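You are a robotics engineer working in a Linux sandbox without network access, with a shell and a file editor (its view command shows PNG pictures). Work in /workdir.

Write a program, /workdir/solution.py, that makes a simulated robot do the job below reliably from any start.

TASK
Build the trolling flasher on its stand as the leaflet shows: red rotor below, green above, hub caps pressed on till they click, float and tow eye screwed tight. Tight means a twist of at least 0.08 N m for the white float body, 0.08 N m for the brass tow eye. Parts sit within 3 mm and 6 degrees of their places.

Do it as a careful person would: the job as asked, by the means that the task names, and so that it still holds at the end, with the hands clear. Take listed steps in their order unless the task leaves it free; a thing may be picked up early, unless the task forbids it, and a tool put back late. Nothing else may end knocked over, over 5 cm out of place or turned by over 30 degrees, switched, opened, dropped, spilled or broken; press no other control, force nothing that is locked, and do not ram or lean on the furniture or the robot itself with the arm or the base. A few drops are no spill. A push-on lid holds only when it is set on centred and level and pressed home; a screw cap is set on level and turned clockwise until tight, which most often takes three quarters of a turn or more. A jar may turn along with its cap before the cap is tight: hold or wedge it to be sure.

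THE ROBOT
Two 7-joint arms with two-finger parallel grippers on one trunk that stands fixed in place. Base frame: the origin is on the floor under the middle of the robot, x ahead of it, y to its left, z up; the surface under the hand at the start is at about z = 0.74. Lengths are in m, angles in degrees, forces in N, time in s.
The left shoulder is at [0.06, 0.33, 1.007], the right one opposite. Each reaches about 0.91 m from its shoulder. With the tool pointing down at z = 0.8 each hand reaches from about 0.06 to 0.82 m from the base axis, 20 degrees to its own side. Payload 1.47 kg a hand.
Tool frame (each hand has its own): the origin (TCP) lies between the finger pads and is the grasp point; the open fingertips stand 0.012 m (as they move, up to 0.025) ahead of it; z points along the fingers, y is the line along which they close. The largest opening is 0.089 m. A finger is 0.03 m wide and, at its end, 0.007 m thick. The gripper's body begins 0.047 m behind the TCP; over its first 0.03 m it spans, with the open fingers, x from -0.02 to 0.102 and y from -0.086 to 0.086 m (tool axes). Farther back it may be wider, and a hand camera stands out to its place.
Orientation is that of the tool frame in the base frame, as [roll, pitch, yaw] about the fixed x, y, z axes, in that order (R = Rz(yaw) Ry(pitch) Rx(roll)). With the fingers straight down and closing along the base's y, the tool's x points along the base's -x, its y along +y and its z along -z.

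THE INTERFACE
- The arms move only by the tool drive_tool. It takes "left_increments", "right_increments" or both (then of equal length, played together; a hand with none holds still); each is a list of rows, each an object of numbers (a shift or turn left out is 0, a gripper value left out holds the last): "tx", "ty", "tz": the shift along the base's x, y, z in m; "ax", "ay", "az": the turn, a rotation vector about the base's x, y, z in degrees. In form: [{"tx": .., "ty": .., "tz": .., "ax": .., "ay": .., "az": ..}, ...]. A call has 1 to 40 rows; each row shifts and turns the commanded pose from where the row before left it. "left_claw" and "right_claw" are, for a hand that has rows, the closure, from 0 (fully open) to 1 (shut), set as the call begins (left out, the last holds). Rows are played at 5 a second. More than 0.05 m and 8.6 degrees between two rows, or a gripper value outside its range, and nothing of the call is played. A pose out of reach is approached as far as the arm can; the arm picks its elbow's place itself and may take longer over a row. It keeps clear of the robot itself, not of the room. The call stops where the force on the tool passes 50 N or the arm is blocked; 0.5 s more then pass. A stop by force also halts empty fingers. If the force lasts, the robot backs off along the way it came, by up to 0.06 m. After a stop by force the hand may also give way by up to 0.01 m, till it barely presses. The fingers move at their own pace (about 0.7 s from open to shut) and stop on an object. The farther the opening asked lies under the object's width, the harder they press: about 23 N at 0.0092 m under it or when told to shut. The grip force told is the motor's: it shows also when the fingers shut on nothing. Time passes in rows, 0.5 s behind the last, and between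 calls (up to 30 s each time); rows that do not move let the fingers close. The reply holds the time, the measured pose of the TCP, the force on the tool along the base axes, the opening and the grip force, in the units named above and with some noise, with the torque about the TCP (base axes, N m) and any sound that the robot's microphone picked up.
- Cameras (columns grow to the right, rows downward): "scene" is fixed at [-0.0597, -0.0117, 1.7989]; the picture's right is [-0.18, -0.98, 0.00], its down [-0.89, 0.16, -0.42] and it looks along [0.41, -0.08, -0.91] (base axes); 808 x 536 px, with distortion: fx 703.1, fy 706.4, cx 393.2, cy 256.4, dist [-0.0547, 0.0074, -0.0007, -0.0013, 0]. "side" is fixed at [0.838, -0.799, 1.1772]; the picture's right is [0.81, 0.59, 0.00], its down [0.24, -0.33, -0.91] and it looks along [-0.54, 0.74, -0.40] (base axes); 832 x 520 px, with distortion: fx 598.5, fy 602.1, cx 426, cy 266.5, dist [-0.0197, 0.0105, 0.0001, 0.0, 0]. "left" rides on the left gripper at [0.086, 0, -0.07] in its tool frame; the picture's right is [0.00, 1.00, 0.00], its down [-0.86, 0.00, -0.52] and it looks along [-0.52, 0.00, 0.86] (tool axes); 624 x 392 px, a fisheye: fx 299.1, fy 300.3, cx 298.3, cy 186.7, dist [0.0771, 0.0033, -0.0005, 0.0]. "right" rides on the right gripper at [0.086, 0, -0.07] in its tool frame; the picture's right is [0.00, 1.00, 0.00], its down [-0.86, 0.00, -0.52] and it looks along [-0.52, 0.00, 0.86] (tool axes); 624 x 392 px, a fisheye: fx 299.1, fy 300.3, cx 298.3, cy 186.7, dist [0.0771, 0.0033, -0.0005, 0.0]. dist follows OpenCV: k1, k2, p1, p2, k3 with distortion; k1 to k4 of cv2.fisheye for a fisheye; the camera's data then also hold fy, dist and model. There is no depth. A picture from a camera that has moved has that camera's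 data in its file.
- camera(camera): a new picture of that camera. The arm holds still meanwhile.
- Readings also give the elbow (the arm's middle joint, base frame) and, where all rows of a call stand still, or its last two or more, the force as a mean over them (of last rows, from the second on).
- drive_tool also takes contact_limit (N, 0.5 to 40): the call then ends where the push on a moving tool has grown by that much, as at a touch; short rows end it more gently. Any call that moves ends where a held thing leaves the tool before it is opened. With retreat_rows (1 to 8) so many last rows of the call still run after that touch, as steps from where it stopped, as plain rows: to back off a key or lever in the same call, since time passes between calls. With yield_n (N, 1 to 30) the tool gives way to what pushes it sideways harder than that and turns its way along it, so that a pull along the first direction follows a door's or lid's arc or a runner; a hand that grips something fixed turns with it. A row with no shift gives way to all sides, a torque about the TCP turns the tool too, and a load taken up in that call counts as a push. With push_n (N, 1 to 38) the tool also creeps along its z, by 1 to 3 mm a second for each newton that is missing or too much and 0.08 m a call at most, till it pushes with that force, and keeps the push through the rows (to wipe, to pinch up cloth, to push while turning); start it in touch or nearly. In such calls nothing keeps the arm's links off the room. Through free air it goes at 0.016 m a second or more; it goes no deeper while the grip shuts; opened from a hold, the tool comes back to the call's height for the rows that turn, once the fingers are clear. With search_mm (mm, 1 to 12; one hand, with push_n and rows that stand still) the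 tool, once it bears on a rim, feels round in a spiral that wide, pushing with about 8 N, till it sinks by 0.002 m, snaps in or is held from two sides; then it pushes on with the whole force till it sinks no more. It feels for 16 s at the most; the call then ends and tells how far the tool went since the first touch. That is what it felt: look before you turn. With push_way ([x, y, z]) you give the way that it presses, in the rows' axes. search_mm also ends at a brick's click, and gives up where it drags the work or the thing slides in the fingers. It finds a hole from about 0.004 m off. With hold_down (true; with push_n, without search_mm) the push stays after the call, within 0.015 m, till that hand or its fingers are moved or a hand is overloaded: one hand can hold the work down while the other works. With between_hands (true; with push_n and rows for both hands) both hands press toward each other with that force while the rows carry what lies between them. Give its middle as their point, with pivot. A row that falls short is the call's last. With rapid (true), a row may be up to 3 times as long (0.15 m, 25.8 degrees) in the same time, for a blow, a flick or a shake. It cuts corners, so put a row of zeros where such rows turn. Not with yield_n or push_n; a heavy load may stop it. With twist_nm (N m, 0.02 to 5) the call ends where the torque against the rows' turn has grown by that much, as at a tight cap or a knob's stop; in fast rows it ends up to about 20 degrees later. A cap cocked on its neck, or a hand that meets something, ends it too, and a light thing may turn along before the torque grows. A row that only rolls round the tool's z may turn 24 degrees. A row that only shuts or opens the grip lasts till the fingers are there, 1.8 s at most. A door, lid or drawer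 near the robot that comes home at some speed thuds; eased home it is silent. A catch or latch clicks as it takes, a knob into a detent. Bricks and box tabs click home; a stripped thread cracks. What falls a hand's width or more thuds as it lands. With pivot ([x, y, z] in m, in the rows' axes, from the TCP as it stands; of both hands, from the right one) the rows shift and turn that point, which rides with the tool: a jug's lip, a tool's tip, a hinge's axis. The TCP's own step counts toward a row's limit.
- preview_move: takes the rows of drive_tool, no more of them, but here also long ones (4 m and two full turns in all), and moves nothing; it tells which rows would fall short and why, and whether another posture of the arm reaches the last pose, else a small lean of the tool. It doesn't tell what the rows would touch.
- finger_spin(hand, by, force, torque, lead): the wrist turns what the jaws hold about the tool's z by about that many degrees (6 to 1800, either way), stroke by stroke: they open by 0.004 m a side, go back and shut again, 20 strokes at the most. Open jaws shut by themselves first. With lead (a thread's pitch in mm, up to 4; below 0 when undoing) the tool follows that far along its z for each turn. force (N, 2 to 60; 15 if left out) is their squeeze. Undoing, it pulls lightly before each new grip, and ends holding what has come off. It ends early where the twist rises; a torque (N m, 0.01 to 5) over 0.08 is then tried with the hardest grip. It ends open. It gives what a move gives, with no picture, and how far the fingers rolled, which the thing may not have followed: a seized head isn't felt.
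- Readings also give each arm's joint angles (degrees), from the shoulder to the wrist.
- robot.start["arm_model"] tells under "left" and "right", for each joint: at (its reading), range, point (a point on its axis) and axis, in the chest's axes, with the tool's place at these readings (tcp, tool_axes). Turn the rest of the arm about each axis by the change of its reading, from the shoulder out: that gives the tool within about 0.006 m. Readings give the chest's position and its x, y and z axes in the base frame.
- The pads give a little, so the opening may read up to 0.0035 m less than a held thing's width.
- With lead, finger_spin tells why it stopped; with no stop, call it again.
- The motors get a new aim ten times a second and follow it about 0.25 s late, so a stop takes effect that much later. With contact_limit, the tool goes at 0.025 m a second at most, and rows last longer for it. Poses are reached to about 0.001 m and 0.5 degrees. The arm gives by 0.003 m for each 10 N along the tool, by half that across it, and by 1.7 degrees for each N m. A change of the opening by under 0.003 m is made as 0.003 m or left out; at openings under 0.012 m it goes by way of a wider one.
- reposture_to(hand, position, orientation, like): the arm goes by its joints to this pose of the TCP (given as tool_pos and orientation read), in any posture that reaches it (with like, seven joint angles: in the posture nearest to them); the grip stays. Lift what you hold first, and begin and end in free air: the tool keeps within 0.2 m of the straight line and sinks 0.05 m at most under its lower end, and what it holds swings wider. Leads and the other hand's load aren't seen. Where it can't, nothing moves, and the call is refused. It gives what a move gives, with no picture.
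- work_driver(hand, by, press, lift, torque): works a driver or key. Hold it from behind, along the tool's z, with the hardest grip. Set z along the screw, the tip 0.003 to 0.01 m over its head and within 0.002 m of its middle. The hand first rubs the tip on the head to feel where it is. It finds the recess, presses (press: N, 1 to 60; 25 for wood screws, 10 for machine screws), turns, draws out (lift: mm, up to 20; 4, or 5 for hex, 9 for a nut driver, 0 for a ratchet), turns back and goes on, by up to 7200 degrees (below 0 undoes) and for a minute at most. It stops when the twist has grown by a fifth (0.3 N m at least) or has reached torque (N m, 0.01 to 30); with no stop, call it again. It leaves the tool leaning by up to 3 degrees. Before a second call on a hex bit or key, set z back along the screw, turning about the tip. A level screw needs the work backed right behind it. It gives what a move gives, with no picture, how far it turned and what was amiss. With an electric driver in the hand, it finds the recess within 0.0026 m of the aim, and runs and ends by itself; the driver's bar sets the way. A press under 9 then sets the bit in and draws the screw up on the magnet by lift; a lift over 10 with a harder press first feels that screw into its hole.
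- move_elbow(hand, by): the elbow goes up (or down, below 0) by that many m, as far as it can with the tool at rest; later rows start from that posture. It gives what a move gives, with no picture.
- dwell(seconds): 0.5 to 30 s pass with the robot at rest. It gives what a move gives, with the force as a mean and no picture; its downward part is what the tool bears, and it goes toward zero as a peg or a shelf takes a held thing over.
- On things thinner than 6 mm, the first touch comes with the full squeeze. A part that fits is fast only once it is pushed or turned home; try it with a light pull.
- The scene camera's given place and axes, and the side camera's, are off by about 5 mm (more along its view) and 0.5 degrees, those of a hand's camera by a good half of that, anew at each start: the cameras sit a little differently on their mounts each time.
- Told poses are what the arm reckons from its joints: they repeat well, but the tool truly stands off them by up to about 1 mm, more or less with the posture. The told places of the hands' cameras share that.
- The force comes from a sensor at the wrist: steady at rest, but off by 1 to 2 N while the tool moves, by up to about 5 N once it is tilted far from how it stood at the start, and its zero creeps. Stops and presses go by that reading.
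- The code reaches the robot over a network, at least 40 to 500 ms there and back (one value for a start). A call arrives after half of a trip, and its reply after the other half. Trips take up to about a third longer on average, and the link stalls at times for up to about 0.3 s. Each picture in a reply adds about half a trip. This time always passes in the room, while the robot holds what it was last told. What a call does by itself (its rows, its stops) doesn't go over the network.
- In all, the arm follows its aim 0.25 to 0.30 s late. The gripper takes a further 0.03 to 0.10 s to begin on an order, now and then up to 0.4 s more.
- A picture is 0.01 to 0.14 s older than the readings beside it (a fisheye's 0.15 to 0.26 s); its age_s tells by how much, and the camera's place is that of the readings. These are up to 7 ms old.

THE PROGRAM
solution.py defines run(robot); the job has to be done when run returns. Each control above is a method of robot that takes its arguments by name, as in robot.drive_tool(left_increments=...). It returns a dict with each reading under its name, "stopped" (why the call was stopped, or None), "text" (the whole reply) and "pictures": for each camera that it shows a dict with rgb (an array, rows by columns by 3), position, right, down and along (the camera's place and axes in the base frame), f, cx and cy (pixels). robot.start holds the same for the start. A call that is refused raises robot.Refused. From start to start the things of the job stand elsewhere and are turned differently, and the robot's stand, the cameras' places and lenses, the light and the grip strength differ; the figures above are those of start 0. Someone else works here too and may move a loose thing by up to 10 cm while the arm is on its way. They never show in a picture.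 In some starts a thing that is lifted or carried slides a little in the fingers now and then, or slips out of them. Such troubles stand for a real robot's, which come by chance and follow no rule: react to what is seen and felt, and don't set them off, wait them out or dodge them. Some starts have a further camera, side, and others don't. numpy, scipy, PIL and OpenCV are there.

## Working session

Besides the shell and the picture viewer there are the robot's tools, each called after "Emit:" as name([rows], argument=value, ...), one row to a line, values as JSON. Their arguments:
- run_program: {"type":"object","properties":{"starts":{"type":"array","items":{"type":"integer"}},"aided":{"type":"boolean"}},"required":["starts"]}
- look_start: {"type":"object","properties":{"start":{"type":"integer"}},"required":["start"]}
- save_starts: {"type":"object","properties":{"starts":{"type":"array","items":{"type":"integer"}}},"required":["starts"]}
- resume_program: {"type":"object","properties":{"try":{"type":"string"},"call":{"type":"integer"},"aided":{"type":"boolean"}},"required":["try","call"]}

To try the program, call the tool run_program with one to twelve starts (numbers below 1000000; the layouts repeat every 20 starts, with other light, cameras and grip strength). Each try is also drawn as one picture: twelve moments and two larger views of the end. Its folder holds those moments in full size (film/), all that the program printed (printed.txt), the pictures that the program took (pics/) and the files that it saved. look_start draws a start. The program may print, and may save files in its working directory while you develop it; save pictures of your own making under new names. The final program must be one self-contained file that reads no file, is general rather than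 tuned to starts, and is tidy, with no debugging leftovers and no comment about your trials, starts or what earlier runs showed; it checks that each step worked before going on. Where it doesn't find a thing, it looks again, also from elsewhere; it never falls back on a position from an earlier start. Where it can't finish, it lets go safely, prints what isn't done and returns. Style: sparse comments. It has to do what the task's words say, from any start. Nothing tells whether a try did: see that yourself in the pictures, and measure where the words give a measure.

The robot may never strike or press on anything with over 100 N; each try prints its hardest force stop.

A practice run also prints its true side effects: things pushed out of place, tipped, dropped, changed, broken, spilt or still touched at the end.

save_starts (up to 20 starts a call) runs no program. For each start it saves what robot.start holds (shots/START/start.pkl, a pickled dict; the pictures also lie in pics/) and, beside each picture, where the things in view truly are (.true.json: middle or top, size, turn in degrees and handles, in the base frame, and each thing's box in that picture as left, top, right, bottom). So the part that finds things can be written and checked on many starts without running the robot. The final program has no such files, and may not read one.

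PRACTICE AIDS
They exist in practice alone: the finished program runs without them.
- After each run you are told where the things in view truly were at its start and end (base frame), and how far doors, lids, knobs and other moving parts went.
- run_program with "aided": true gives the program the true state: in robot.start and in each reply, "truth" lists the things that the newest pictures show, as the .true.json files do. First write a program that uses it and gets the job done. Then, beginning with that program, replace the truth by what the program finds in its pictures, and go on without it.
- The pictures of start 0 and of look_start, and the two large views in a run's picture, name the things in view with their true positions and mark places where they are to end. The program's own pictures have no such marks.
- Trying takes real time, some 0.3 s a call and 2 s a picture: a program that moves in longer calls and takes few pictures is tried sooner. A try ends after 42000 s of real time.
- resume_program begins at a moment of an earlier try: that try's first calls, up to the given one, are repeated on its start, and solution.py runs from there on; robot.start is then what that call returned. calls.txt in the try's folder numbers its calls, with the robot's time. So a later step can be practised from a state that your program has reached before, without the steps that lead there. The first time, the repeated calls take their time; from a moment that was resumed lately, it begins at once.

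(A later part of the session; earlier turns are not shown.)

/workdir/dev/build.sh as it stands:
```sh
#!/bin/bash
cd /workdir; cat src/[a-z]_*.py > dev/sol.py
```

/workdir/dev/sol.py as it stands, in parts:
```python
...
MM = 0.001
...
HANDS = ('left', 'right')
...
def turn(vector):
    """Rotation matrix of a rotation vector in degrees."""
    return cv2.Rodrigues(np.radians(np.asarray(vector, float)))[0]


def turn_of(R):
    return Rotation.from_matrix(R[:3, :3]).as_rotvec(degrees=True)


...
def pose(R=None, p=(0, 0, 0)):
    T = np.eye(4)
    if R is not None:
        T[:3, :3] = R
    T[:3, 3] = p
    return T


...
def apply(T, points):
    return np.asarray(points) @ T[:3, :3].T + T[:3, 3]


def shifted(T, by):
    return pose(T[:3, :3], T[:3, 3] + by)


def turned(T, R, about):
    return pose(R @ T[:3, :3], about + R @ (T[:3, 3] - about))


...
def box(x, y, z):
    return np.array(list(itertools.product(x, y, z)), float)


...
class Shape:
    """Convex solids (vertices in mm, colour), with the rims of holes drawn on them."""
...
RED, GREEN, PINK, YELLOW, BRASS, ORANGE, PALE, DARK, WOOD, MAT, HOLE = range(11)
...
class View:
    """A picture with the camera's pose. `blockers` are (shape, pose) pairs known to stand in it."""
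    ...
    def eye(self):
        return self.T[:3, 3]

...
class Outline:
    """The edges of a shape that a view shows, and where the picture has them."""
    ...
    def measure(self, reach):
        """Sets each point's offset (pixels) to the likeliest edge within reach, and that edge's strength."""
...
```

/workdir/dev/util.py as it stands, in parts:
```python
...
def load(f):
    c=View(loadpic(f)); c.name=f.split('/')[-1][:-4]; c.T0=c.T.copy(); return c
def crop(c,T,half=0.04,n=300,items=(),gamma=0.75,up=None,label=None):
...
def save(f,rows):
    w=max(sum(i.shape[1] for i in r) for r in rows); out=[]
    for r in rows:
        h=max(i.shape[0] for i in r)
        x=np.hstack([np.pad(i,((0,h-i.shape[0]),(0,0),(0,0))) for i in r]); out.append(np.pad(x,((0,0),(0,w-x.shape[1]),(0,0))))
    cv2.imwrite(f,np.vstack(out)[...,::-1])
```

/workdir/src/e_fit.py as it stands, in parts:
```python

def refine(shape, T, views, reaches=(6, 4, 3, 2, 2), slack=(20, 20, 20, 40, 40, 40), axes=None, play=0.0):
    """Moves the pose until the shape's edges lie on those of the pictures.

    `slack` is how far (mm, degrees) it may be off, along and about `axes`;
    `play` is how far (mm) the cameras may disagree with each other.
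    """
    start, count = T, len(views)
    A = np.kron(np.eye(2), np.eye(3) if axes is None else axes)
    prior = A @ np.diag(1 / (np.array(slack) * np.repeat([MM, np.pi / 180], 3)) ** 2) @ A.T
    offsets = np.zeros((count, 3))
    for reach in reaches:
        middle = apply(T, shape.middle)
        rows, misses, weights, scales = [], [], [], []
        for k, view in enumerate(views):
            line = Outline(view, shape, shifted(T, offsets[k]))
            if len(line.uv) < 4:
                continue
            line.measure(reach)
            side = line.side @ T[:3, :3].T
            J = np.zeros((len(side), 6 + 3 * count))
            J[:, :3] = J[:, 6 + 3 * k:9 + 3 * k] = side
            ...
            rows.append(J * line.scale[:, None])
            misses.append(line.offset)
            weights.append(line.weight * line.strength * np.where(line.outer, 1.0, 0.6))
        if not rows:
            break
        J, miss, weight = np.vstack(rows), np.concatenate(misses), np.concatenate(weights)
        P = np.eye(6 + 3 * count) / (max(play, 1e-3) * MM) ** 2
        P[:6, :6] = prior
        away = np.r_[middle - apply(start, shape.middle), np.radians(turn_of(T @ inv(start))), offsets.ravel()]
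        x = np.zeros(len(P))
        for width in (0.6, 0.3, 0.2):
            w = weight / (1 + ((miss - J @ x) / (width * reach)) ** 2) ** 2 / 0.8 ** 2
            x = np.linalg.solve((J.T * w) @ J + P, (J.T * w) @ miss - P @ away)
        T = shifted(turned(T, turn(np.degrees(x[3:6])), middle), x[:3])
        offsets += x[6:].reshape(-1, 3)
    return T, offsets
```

View /workdir/tmp/a.png

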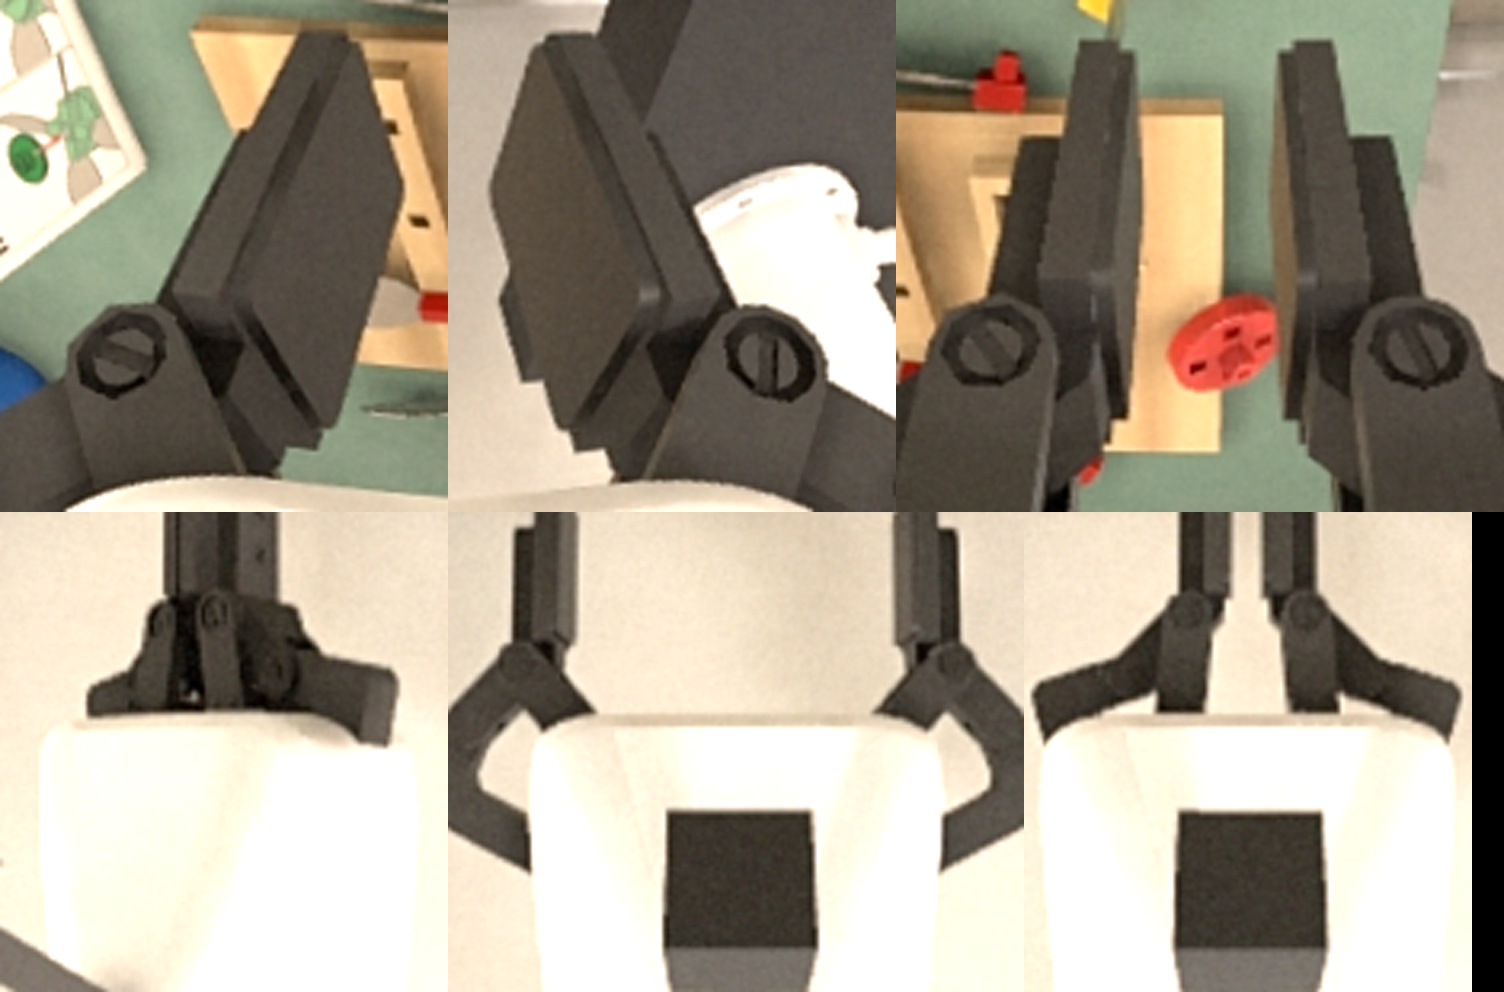

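```bash
cd /workdir; python3 - <<'EOF'
s=open('src/e_fit.py').read()
s=s.replace("axes=None, play=0.0):","axes=None, play=0.0,\n           pivot=None):").replace("start, count = T, len(views)","start, count = T, len(views)\n    pivot = shape.middle if pivot is None else pivot").replace("apply(T, shape.middle)","apply(T, pivot)").replace("apply(start, shape.middle)","apply(start, pivot)").replace("rows, misses, weights, scales = [], [], [], []","rows, misses, weights = [], [], []")
open('src/e_fit.py','w').write(s)
EOF
dev/build.sh; cat > tmp/v9.py <<'EOF'
import sys; sys.path.insert(0,'dev')
from util import *
from scipy.spatial import cKDTree
from scipy.linalg import block_diag
MOUNT=pose(Rotation.from_euler('xyz',[-31.14,0,90],degrees=True).as_matrix(),[0.0863,0,-0.0705])
print(MOUNT)
def tipz(o): return 12-42.04+math.sqrt(55**2-(o/2-8.98)**2)
def fingers(g,pt,pw,pz,pl,t,w,tz,l,rt,rw,rz,o):
    z=tipz(o); h=o/2+g; S=[]
    for s in (-1,1):
        S+=[(box((-pw,pw),(s*h,s*(h+pt)),(z+pz-pl,z+pz)),DARK),(box((-w,w),(s*(h+pt),s*(h+t)),(z+tz-l,z+tz)),DARK),(box((-rw,rw),(s*(h+t),s*(h+rt)),(z-40,z+rz)),DARK)]
    return Shape(S)
items=[]
for s in range(20):
    d=pickle.load(open(f'shots/{s}/start.pkl','rb'))
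    for h in HANDS:
        v=View(d['pictures'][h]); v.T=MOUNT.copy(); items.append([np.eye(4),[(v,88.8)]])
L=[load(f) for f in sorted(glob.glob('runs/004_start5/pics/*left.png'))][-7:]
for v in L: v.T=MOUNT.copy()
items.append([np.eye(4),list(zip(L,(88.8,88.8,61.9,36.0,18.0,7.9)))*4])
d0=dict(g=0,pt=2,pw=15,pz=-1,pl=38,t=6.5,w=16,tz=0,l=40,rt=12,rw=9,rz=-11); names=list(d0); d=np.array(list(d0.values()),float); di=d.copy()
c=MOUNT[:3,3]
for reach in (12,10,8,6,4,3,3,2,2,2):
    cache={}
    def mk(o,k):
        if (o,k) not in cache: cache[o,k]=fingers(*(d+(0.15*np.eye(len(d))[k] if k>=0 else 0)),o)
        return cache[o,k]
    Js=[];B=[];rs=[];ws=[]
    for T,V in items:
        Jp=[]
        for v,o in V:
            l=Outline(v,mk(o,-1),T); l.measure(reach); J=np.zeros((len(l.uv),len(d)))
            if reach<=6:
              for j in range(len(d)):
                m=Outline(v,mk(o,j),T); dist,i=cKDTree(np.c_[m.points/MM,m.side*3]).query(np.c_[l.points/MM,l.side*3]); J[:,j]=np.clip(((m.uv[i]-l.uv)*l.across).sum(1)/0.15,-8,8)*(dist<1.5)
            side=l.side@T[:3,:3].T; Jp.append(np.c_[side*MM,np.cross(apply(T,l.points)-apply(T,c),side)*np.pi/180]*l.scale[:,None])
            Js.append(J); rs.append(l.offset); ws.append(l.weight*l.strength/(1+(l.offset/(0.35*reach))**2)**2*(l.points[:,2]/MM>tipz(o)-33)*np.where(l.outer,1,0.5 if reach<6 else 0))
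        B.append(np.vstack(Jp))
    J=np.c_[np.vstack(Js),block_diag(*B)]; r=np.concatenate(rs); w=np.concatenate(ws)/0.36
    sig=np.r_[np.full(len(d),1.0),np.tile([1.6]*3+[0.2]*3,len(items))]
    away=np.r_[d-di,np.concatenate([np.r_[(apply(T,c)-c)/MM,turn_of(T)] for T,V in items])]
    x=np.linalg.solve((J.T*w)@J+np.diag(sig**-2),(J.T*w)@r-away/sig**2); d+=x[:len(d)]
    for it,y in zip(items,x[len(d):].reshape(-1,6)): it[0]=shifted(turned(it[0],turn(y[3:]),apply(it[0],c)),y[:3]*MM)
print('rms',np.sqrt((w*r*r).sum()/w.sum()),' '.join(f'{n}={v:.2f}' for n,v in zip(names,d)))
A=np.array([np.r_[(apply(T,c)-c)/MM,turn_of(T)] for T,V in items]); print(A.mean(0),A.std(0),A[-1])
cache={}
def cr(v,o,T,s): return crop(v,[0,s*(o/2+3)*MM,0],0.03,260,[(mk(o,-1),T)],0.5)[::-1]
save('tmp/a.png',[[cr(items[k][1][0][0],88.8,items[k][0],s) for k in (0,3,6) for s in (-1,1)],[cr(v,o,items[-1][0],1) for v,o in items[-1][1][:6]]])
EOF
time python3 tmp/v9.py
```

```text
[[ 0.   -0.86 -0.52  0.09]
 [ 1.    0.    0.    0.  ]
 [ 0.   -0.52  0.86 -0.07]
 [ 0.    0.    0.    1.  ]]
rms 0.258077618191335 g=0.01 pt=2.44 pw=14.70 pz=-1.26 pl=37.97 t=7.22 w=14.86 tz=0.44 l=39.96 rt=13.95 rw=7.11 rz=-10.99
[ 0.1   0.29  0.01  0.07 -0.05 -0.01] [1.97 1.08 2.03 0.27 0.09 0.2 ] [-2.56 -0.57  2.04  0.07 -0.35  0.05]
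real	0m19.629s
user	0m20.539s
sys	0m0.903s
```

View /workdir/tmp/a.png

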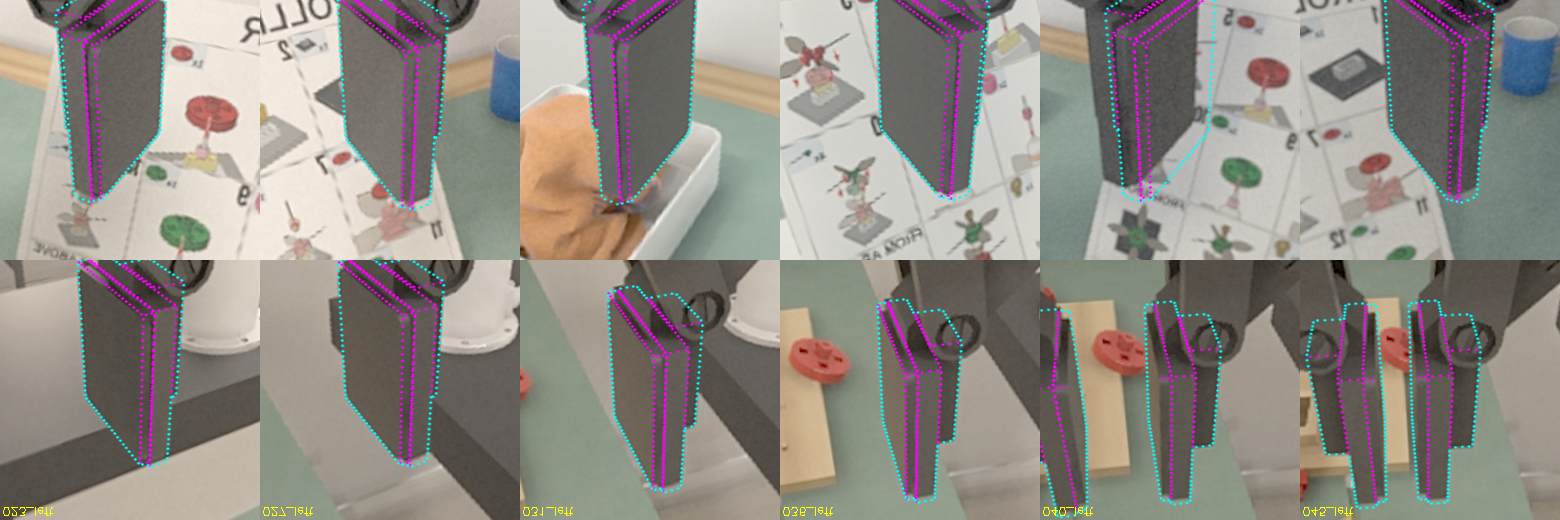

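```bash
cd /workdir
python3 - <<'EOF'
import sys; sys.path.insert(0,'dev')
from util import *
R=[load(f) for f in sorted(glob.glob('runs/004_start12/pics/*right.png'))]
L=[load(f) for f in sorted(glob.glob('runs/004_start12/pics/*left.png'))]
print([v.name for v in R+L], L[-1].T)
z=lambda v: cv2.resize(v.rgb,None,fx=0.8,fy=0.8,interpolation=cv2.INTER_AREA)
save('tmp/a.png',[[z(L[2]),z(L[3]),z(L[-1])],[z(R[2]),z(R[3]),z(R[-1])]])
EOF
```

```text
['000_right', '002_right', '008_right', '014_right', '017_right', '000_left', '001_left', '007_left', '010_left', '013_left', '016_left'] [[-0.   -0.96 -0.28  0.49]
 [-1.    0.   -0.    0.19]
 [ 0.    0.28 -0.96  1.03]
 [ 0.    0.    0.    1.  ]]
```

View /workdir/tmp/a.png

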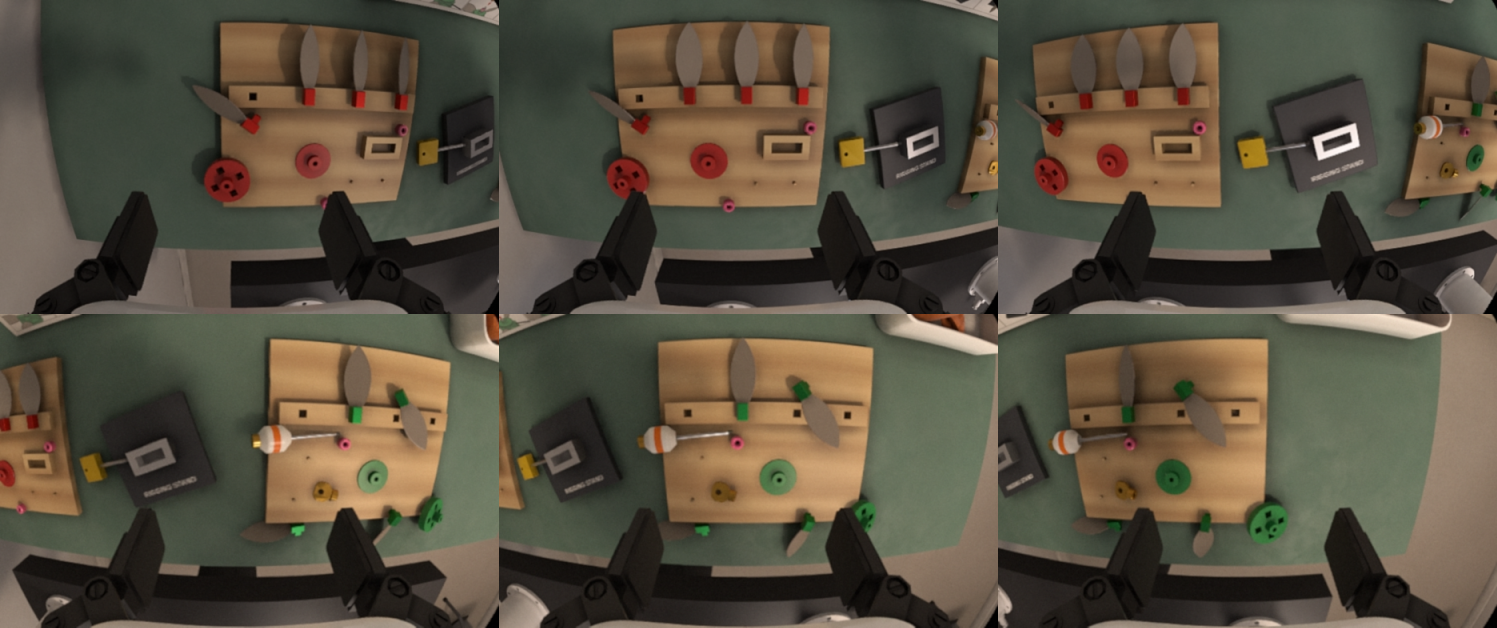

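```bash
cd /workdir; ls -la . src dev tmp runs
```

```text
.:
total 48
drwxr-xr-x  9 agent agent 4096 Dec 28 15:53 .
drwxr-xr-x 22 root  root  4096 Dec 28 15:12 ..
drwxr-xr-x  2 agent agent 4096 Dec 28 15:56 dev
drwxr-xr-x  2 agent agent 4096 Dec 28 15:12 pics
drwxr-xr-x  6 agent agent 4096 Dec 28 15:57 runs
drwxr-xr-x 22 agent agent 4096 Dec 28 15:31 shots
-rw-r--r--  1 agent agent 6700 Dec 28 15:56 solution.py
drwxr-xr-x  2 agent agent 4096 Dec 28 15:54 src
drwxr-xr-x  3 agent agent 4096 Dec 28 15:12 start0
drwxr-xr-x  2 agent agent 4096 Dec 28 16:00 tmp

dev:
total 60
drwxr-xr-x 2 agent agent  4096 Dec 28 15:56 .
drwxr-xr-x 9 agent agent  4096 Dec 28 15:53 ..
-rw-r--r-- 1 agent agent  4111 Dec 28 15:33 base.py
-rwxr-xr-x 1 agent agent    57 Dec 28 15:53 build.sh
-rw-r--r-- 1 agent agent  2526 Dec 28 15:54 dims.py
-rw-r--r-- 1 agent agent   714 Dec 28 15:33 e1.py
-rw-r--r-- 1 agent agent  1784 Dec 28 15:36 e2.py
-rw-r--r-- 1 agent agent  4259 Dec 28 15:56 e3.py
-rw-r--r-- 1 agent agent 15596 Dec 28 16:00 sol.py
-rw-r--r-- 1 agent agent  2180 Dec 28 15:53 util.py

runs:
total 24
drwxr-xr-x 6 agent agent 4096 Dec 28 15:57 .
drwxr-xr-x 9 agent agent 4096 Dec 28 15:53 ..
drwxr-xr-x 4 agent agent 4096 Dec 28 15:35 002_start0
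drwxr-xr-x 4 agent agent 4096 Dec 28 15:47 003_start0
drwxr-xr-x 4 agent agent 4096 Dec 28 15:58 004_start12
drwxr-xr-x 4 agent agent 4096 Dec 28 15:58 004_start5

src:
total 36
drwxr-xr-x 2 agent agent 4096 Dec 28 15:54 .
drwxr-xr-x 9 agent agent 4096 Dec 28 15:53 ..
-rw-r--r-- 1 agent agent 2441 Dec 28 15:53 a_geom.py
-rw-r--r-- 1 agent agent 4190 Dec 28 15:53 b_shape.py
-rw-r--r-- 1 agent agent 1634 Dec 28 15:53 c_parts.py
-rw-r--r-- 1 agent agent 5302 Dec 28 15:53 d_view.py
-rw-r--r-- 1 agent agent 2029 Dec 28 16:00 e_fit.py

tmp:
total 19680
drwxr-xr-x 2 agent agent    4096 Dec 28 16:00 .
drwxr-xr-x 9 agent agent    4096 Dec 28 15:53 ..
-rw-r--r-- 1 agent agent 1147473 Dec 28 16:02 a.png
-rw-r--r-- 1 agent agent 2064696 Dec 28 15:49 b.png
-rw-r--r-- 1 agent agent    2334 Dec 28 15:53 ba.py
-rw-r--r-- 1 agent agent    8873 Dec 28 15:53 ba003.pkl
-rw-r--r-- 1 agent agent 2658190 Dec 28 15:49 c.png
-rw-r--r-- 1 agent agent 1913901 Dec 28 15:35 leaf.png
-rw-r--r-- 1 agent agent    1016 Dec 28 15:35 leaf.py
-rw-r--r-- 1 agent agent    1400 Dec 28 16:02 load.txt
-rw-r--r-- 1 agent agent 2484077 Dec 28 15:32 m0.png
-rw-r--r-- 1 agent agent 2396688 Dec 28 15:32 m12.png
-rw-r--r-- 1 agent agent 2405254 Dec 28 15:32 m16.png
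-rw-r--r-- 1 agent agent 2595425 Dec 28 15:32 m4.png
-rw-r--r-- 1 agent agent 2392874 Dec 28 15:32 m8.png
-rw-r--r-- 1 agent agent     943 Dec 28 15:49 v1.py
-rw-r--r-- 1 agent agent    1349 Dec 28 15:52 v2.py
-rw-r--r-- 1 agent agent    1045 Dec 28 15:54 v3.py
-rw-r--r-- 1 agent agent    2817 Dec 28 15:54 v4.py
-rw-r--r-- 1 agent agent    3516 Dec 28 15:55 v5.py
-rw-r--r-- 1 agent agent    1091 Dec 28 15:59 v6.py
-rw-r--r-- 1 agent agent    1142 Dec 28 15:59 v7.py
-rw-r--r-- 1 agent agent     534 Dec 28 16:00 v8.py
-rw-r--r-- 1 agent agent    2966 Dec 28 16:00 v9.py
## Measured dims (mm)
vane (origin peg axis at block underside): block x -7.5..11,y+-6,z 0..11; peg +-4, 10 long, chamfer; blade centre z5.5, pitch red +30 / green -30 about x, tip 82, half width 15.3
hub r28 h11.5, boss r7.5 to 24, holes centre r17 half 4.1, bore r2.8; cap r23.5 h2, boss r8.7 to 10; bead r7.5 h12 (chamfers)
keel 36x12x32, rod r2.5 to 87; float nut r8 h7.4, r15 z15..35, band 21..29, r7 at 44, rod to 111; eye nut r7 h8, plate +-13 (~4 thick) to 30, hole r3.6 at 21.5
stand plate 120x120x14, block 56x30 to 33, slot 37x13; tray 235x265x12, rack x 18.5..43, y+-122.7, top 24 (tray frame); small pins on trays
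dev/dims.py = dimension fitter; dev/util.py = crop/ortho/save helpers; dev/build.sh concatenates src -> dev/sol.py
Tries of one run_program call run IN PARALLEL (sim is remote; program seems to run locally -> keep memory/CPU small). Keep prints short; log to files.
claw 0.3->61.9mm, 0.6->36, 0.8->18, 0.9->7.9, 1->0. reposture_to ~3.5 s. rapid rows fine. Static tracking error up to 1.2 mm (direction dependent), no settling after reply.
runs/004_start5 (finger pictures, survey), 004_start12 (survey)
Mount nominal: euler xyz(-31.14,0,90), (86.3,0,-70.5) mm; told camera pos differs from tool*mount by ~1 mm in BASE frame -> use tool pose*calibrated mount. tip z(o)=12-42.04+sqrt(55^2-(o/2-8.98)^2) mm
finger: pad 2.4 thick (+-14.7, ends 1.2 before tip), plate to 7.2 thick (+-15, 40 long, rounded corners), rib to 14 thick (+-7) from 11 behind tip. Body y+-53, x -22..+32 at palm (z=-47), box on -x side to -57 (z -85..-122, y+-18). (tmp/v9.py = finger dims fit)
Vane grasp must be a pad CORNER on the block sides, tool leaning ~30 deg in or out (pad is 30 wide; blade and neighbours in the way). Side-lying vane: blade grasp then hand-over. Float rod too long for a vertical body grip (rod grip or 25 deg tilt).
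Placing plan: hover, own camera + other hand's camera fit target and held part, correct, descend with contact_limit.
```

```bash
cd /workdir; cat src/a_geom.py src/b_shape.py src/c_parts.py
```

```text
"""Builds the trolling flasher on its stand.

Parts are located by fitting their shapes to hand-camera pictures. A part that
cannot be picked up the way it has to be set on is passed from hand to hand.
Every part is measured again in the fingers, and checked once it is in place.
"""
import itertools
import math

import cv2
import numpy as np
from scipy.spatial import ConvexHull
from scipy.spatial.transform import Rotation

MM = 0.001
X, Y, Z = np.eye(3)
HANDS = ('left', 'right')
OTHER = {'left': 'right', 'right': 'left'}


# ---------------------------------------------------------------- geometry

def norm(v):
    return float(np.linalg.norm(v))


def unit(v):
    v = np.asarray(v, float)
    return v / (np.linalg.norm(v, axis=-1, keepdims=True) + 1e-12)


def turn(vector):
    """Rotation matrix of a rotation vector in degrees."""
    return cv2.Rodrigues(np.radians(np.asarray(vector, float)))[0]


def turn_of(R):
    return Rotation.from_matrix(R[:3, :3]).as_rotvec(degrees=True)


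def angle(a, b):
    return math.degrees(math.atan2(norm(np.cross(a, b)), float(np.dot(a, b))))


def heading(v):
    return math.degrees(math.atan2(v[1], v[0]))


def wrap(a, period=360.0):
    return (a + period / 2) % period - period / 2


def swing(a, b):
    """Smallest rotation that takes direction a to b."""
    axis = np.cross(a, b)
    if norm(axis) < 1e-9:
        axis = np.cross(a, X if abs(a[0]) < 0.9 else Y)
    return turn(unit(axis) * angle(a, b))


def pose(R=None, p=(0, 0, 0)):
    T = np.eye(4)
    if R is not None:
        T[:3, :3] = R
    T[:3, 3] = p
    return T


def inv(T):
    return pose(T[:3, :3].T, -T[:3, :3].T @ T[:3, 3])


def apply(T, points):
    return np.asarray(points) @ T[:3, :3].T + T[:3, 3]


def shifted(T, by):
    return pose(T[:3, :3], T[:3, 3] + by)


def turned(T, R, about):
    return pose(R @ T[:3, :3], about + R @ (T[:3, 3] - about))


def frame(y, z, p=(0, 0, 0)):
    y = unit(y)
    z = unit(z - y * np.dot(y, z))
    return pose(np.column_stack([np.cross(y, z), y, z]), p)


def pointing_down(yaw, p):
    """Tool pose with the fingers down and the camera looking towards yaw."""
    return pose(turn(Z * yaw) @ np.diag([-1.0, 1.0, -1.0]), p)


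def gap(A, B):
    return norm(A[:3, 3] - B[:3, 3]), norm(turn_of(A[:3, :3] @ B[:3, :3].T))


def between(A, B, s):
    R = turn(turn_of(B[:3, :3] @ A[:3, :3].T) * s) @ A[:3, :3]
    return pose(R, A[:3, 3] * (1 - s) + B[:3, 3] * s)


# ------------------------------------------------------------------ shapes

def box(x, y, z):
    return np.array(list(itertools.product(x, y, z)), float)


def lathe(*profile, sides=32):
    a = np.linspace(0, 2 * np.pi, sides, endpoint=False)
    return np.vstack([np.c_[r * np.cos(a), r * np.sin(a), np.full(sides, z)] for r, z in profile])


def oblong(x, y, z):
    return np.array([[x[0], y[0], z], [x[1], y[0], z], [x[1], y[1], z], [x[0], y[1], z]], float)


class Shape:
    """Convex solids (vertices in mm, colour), with the rims of holes drawn on them."""

    def __init__(self, solids, rims=(), spacing=1.5):
        self.solids, self.planes, edges, skin = [], [], [], []
        rng = np.random.default_rng(0)
        for vertices, colour in solids:
            V = vertices * MM
            hull = ConvexHull(V)
            eq = hull.equations
            self.solids.append((V[hull.vertices], colour))
            self.planes.append(eq[np.unique(np.round(eq, 5) + 0.0, axis=0, return_index=True)[1]])
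            for i, corners in enumerate(hull.simplices):
                for k, j in enumerate(hull.neighbors[i]):
                    bend = eq[i, :3] @ eq[j, :3]
                    if j > i and bend < 0.9999:
                        a, b = V[np.delete(corners, k)]
                        edges.append((a, b, eq[i, :3], eq[j, :3], bend < 0.6, colour))
            tri = V[hull.simplices]
            area = np.linalg.norm(np.cross(tri[:, 1] - tri[:, 0], tri[:, 2] - tri[:, 0]), axis=1) / 2
            count = int(area.sum() / (2 * spacing * MM) ** 2) + 1
            face = np.searchsorted(np.cumsum(area), (np.arange(count) + 0.5) * area.sum() / count)
            points = np.einsum('ij,ijk->ik', rng.dirichlet([1, 1, 1], count), tri[face])
            skin.append(np.c_[points, eq[face, :3], np.full(count, colour)])
        for loop, normal in rims:
            for a, b in zip(loop * MM, np.roll(loop, 1, 0) * MM):
                edges.append((a, b, normal, normal, True, HOLE))
        rows = []
        for a, b, n1, n2, sharp, colour in edges:
            count = max(1, round(norm(b - a) / (spacing * MM)))
            weight = min(1.0, norm(b - a) / (spacing * MM))
            for s in (np.arange(count) + 0.5) / count:
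                rows.append(np.r_[a + s * (b - a), unit(b - a), n1, n2, sharp, colour, weight])
        self.starts = np.cumsum([0] + [len(p) for p in self.planes[:-1]])
        self.planes = np.vstack(self.planes)
        rows, skin = np.array(rows), np.vstack(skin)
        rows = rows[self.distance(rows[:, :3]) > -0.1 * MM]
        skin = skin[self.distance(skin[:, :3] + skin[:, 3:6] * 0.1 * MM) > 0]
        self.edge, self.along, self.n1, self.n2 = rows[:, :3], rows[:, 3:6], rows[:, 6:9], rows[:, 9:12]
        self.sharp, self.edge_colour, self.weight = rows[:, 12] > 0, rows[:, 13].astype(int), rows[:, 14]
        self.skin, self.normal, self.skin_colour = skin[:, :3], skin[:, 3:6], skin[:, 6].astype(int)
        self.vertices = np.vstack([v for v, _ in self.solids])
        self.middle = (self.vertices.min(0) + self.vertices.max(0)) / 2
        self.radius = np.linalg.norm(self.vertices - self.middle, axis=1).max()
        cloud = np.vstack([self.vertices, self.edge[self.sharp], self.skin])
        self.cloud = cloud[np.sort(np.unique(np.round(cloud / (2 * spacing * MM)), axis=0, return_index=True)[1])]

    def distance(self, points):
        d = points @ self.planes[:, :3].T + self.planes[:, 3]
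        return np.maximum.reduceat(d, self.starts, axis=1).min(1)

    def hides(self, eye, points, beyond=-0.25 * MM):
        """Whether the ray from the eye meets the shape before (or up to `beyond` behind) each point."""
        ray = points - eye
        length = np.linalg.norm(ray, axis=1)
        slope = (ray / length[:, None]) @ self.planes[:, :3].T
        t = -(self.planes[:, :3] @ eye + self.planes[:, 3] + 0.02 * MM) / np.where(slope == 0, 1e-12, slope)
        enter = np.maximum.reduceat(np.where(slope < 0, t, 0), self.starts, axis=1)
        leave = np.minimum.reduceat(np.where(slope < 0, 9, t), self.starts, axis=1)
        return ((enter < leave) & (enter < length[:, None] + beyond)).any(1)


RED, GREEN, PINK, YELLOW, BRASS, ORANGE, PALE, DARK, WOOD, MAT, HOLE = range(11)


def vane_shape(colour):
    x = np.array([11, 16, 23, 31, 40, 49, 58, 67, 75, 83.0])
    w = np.array([4.5, 8.5, 12, 14.5, 15.5, 15, 13, 9.7, 5.4, 0.2])
    leaf = np.vstack([np.c_[x, side * w, np.full(len(x), z)] for side in (-1, 1) for z in (-0.6, 0.6)])
    leaf = leaf @ turn(X * (30 if colour == RED else -30)).T + [0, 0, 6]
    peg = np.vstack([box((-4, 4), (-4, 4), (-8.5, 0)), oblong((-3, 3), (-3, 3), -10)])
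    return Shape([(box((-6, 12), (-5.5, 5.5), (0, 12)), colour), (peg, colour), (leaf, PALE)])


def hub_shape(colour):
    holes = [(oblong((13.7, 22.3), (-4.3, 4.3), 12) @ turn(Z * 90 * k).T, Z) for k in range(4)]
    return Shape([(lathe((28, 0), (28, 12), sides=64), colour), (lathe((7.5, 12), (7.5, 24)), colour)],
                 holes + [(lathe((2.9, 24), sides=16), Z)], spacing=2)


def cap_shape(colour):
    return Shape([(lathe((23.5, 0), (23.5, 3), sides=64), colour), (lathe((8, 3), (8, 11)), colour)],
                 [(lathe((2.9, 11), sides=16), Z)], spacing=2)


BEAD = Shape([(lathe((6.5, 0), (7.5, 1), (7.5, 11), (6.5, 12)), PINK)])
KEEL = Shape([(box((-18, 18), (-6, 6), (0, 30)), YELLOW), (lathe((2.5, 30), (2.5, 86), (1.7, 87), sides=16), PALE)])
FLOAT = Shape([(lathe((7, 0), (7, 8)), BRASS), (lathe((7, 8), (14, 16), (15, 22), (15, 30), (12, 38), (4, 42)), PALE),
               (lathe((2.5, 42), (2.5, 100), sides=16), PALE)])
STAND = Shape([(box((-60, 60), (-60, 60), (0, 12)), DARK), (box((-27, 27), (-14, 14), (12, 33)), PALE)],
              [(oblong((-18.5, 18.5), (-6.5, 6.5), 33), Z)], spacing=3)
```

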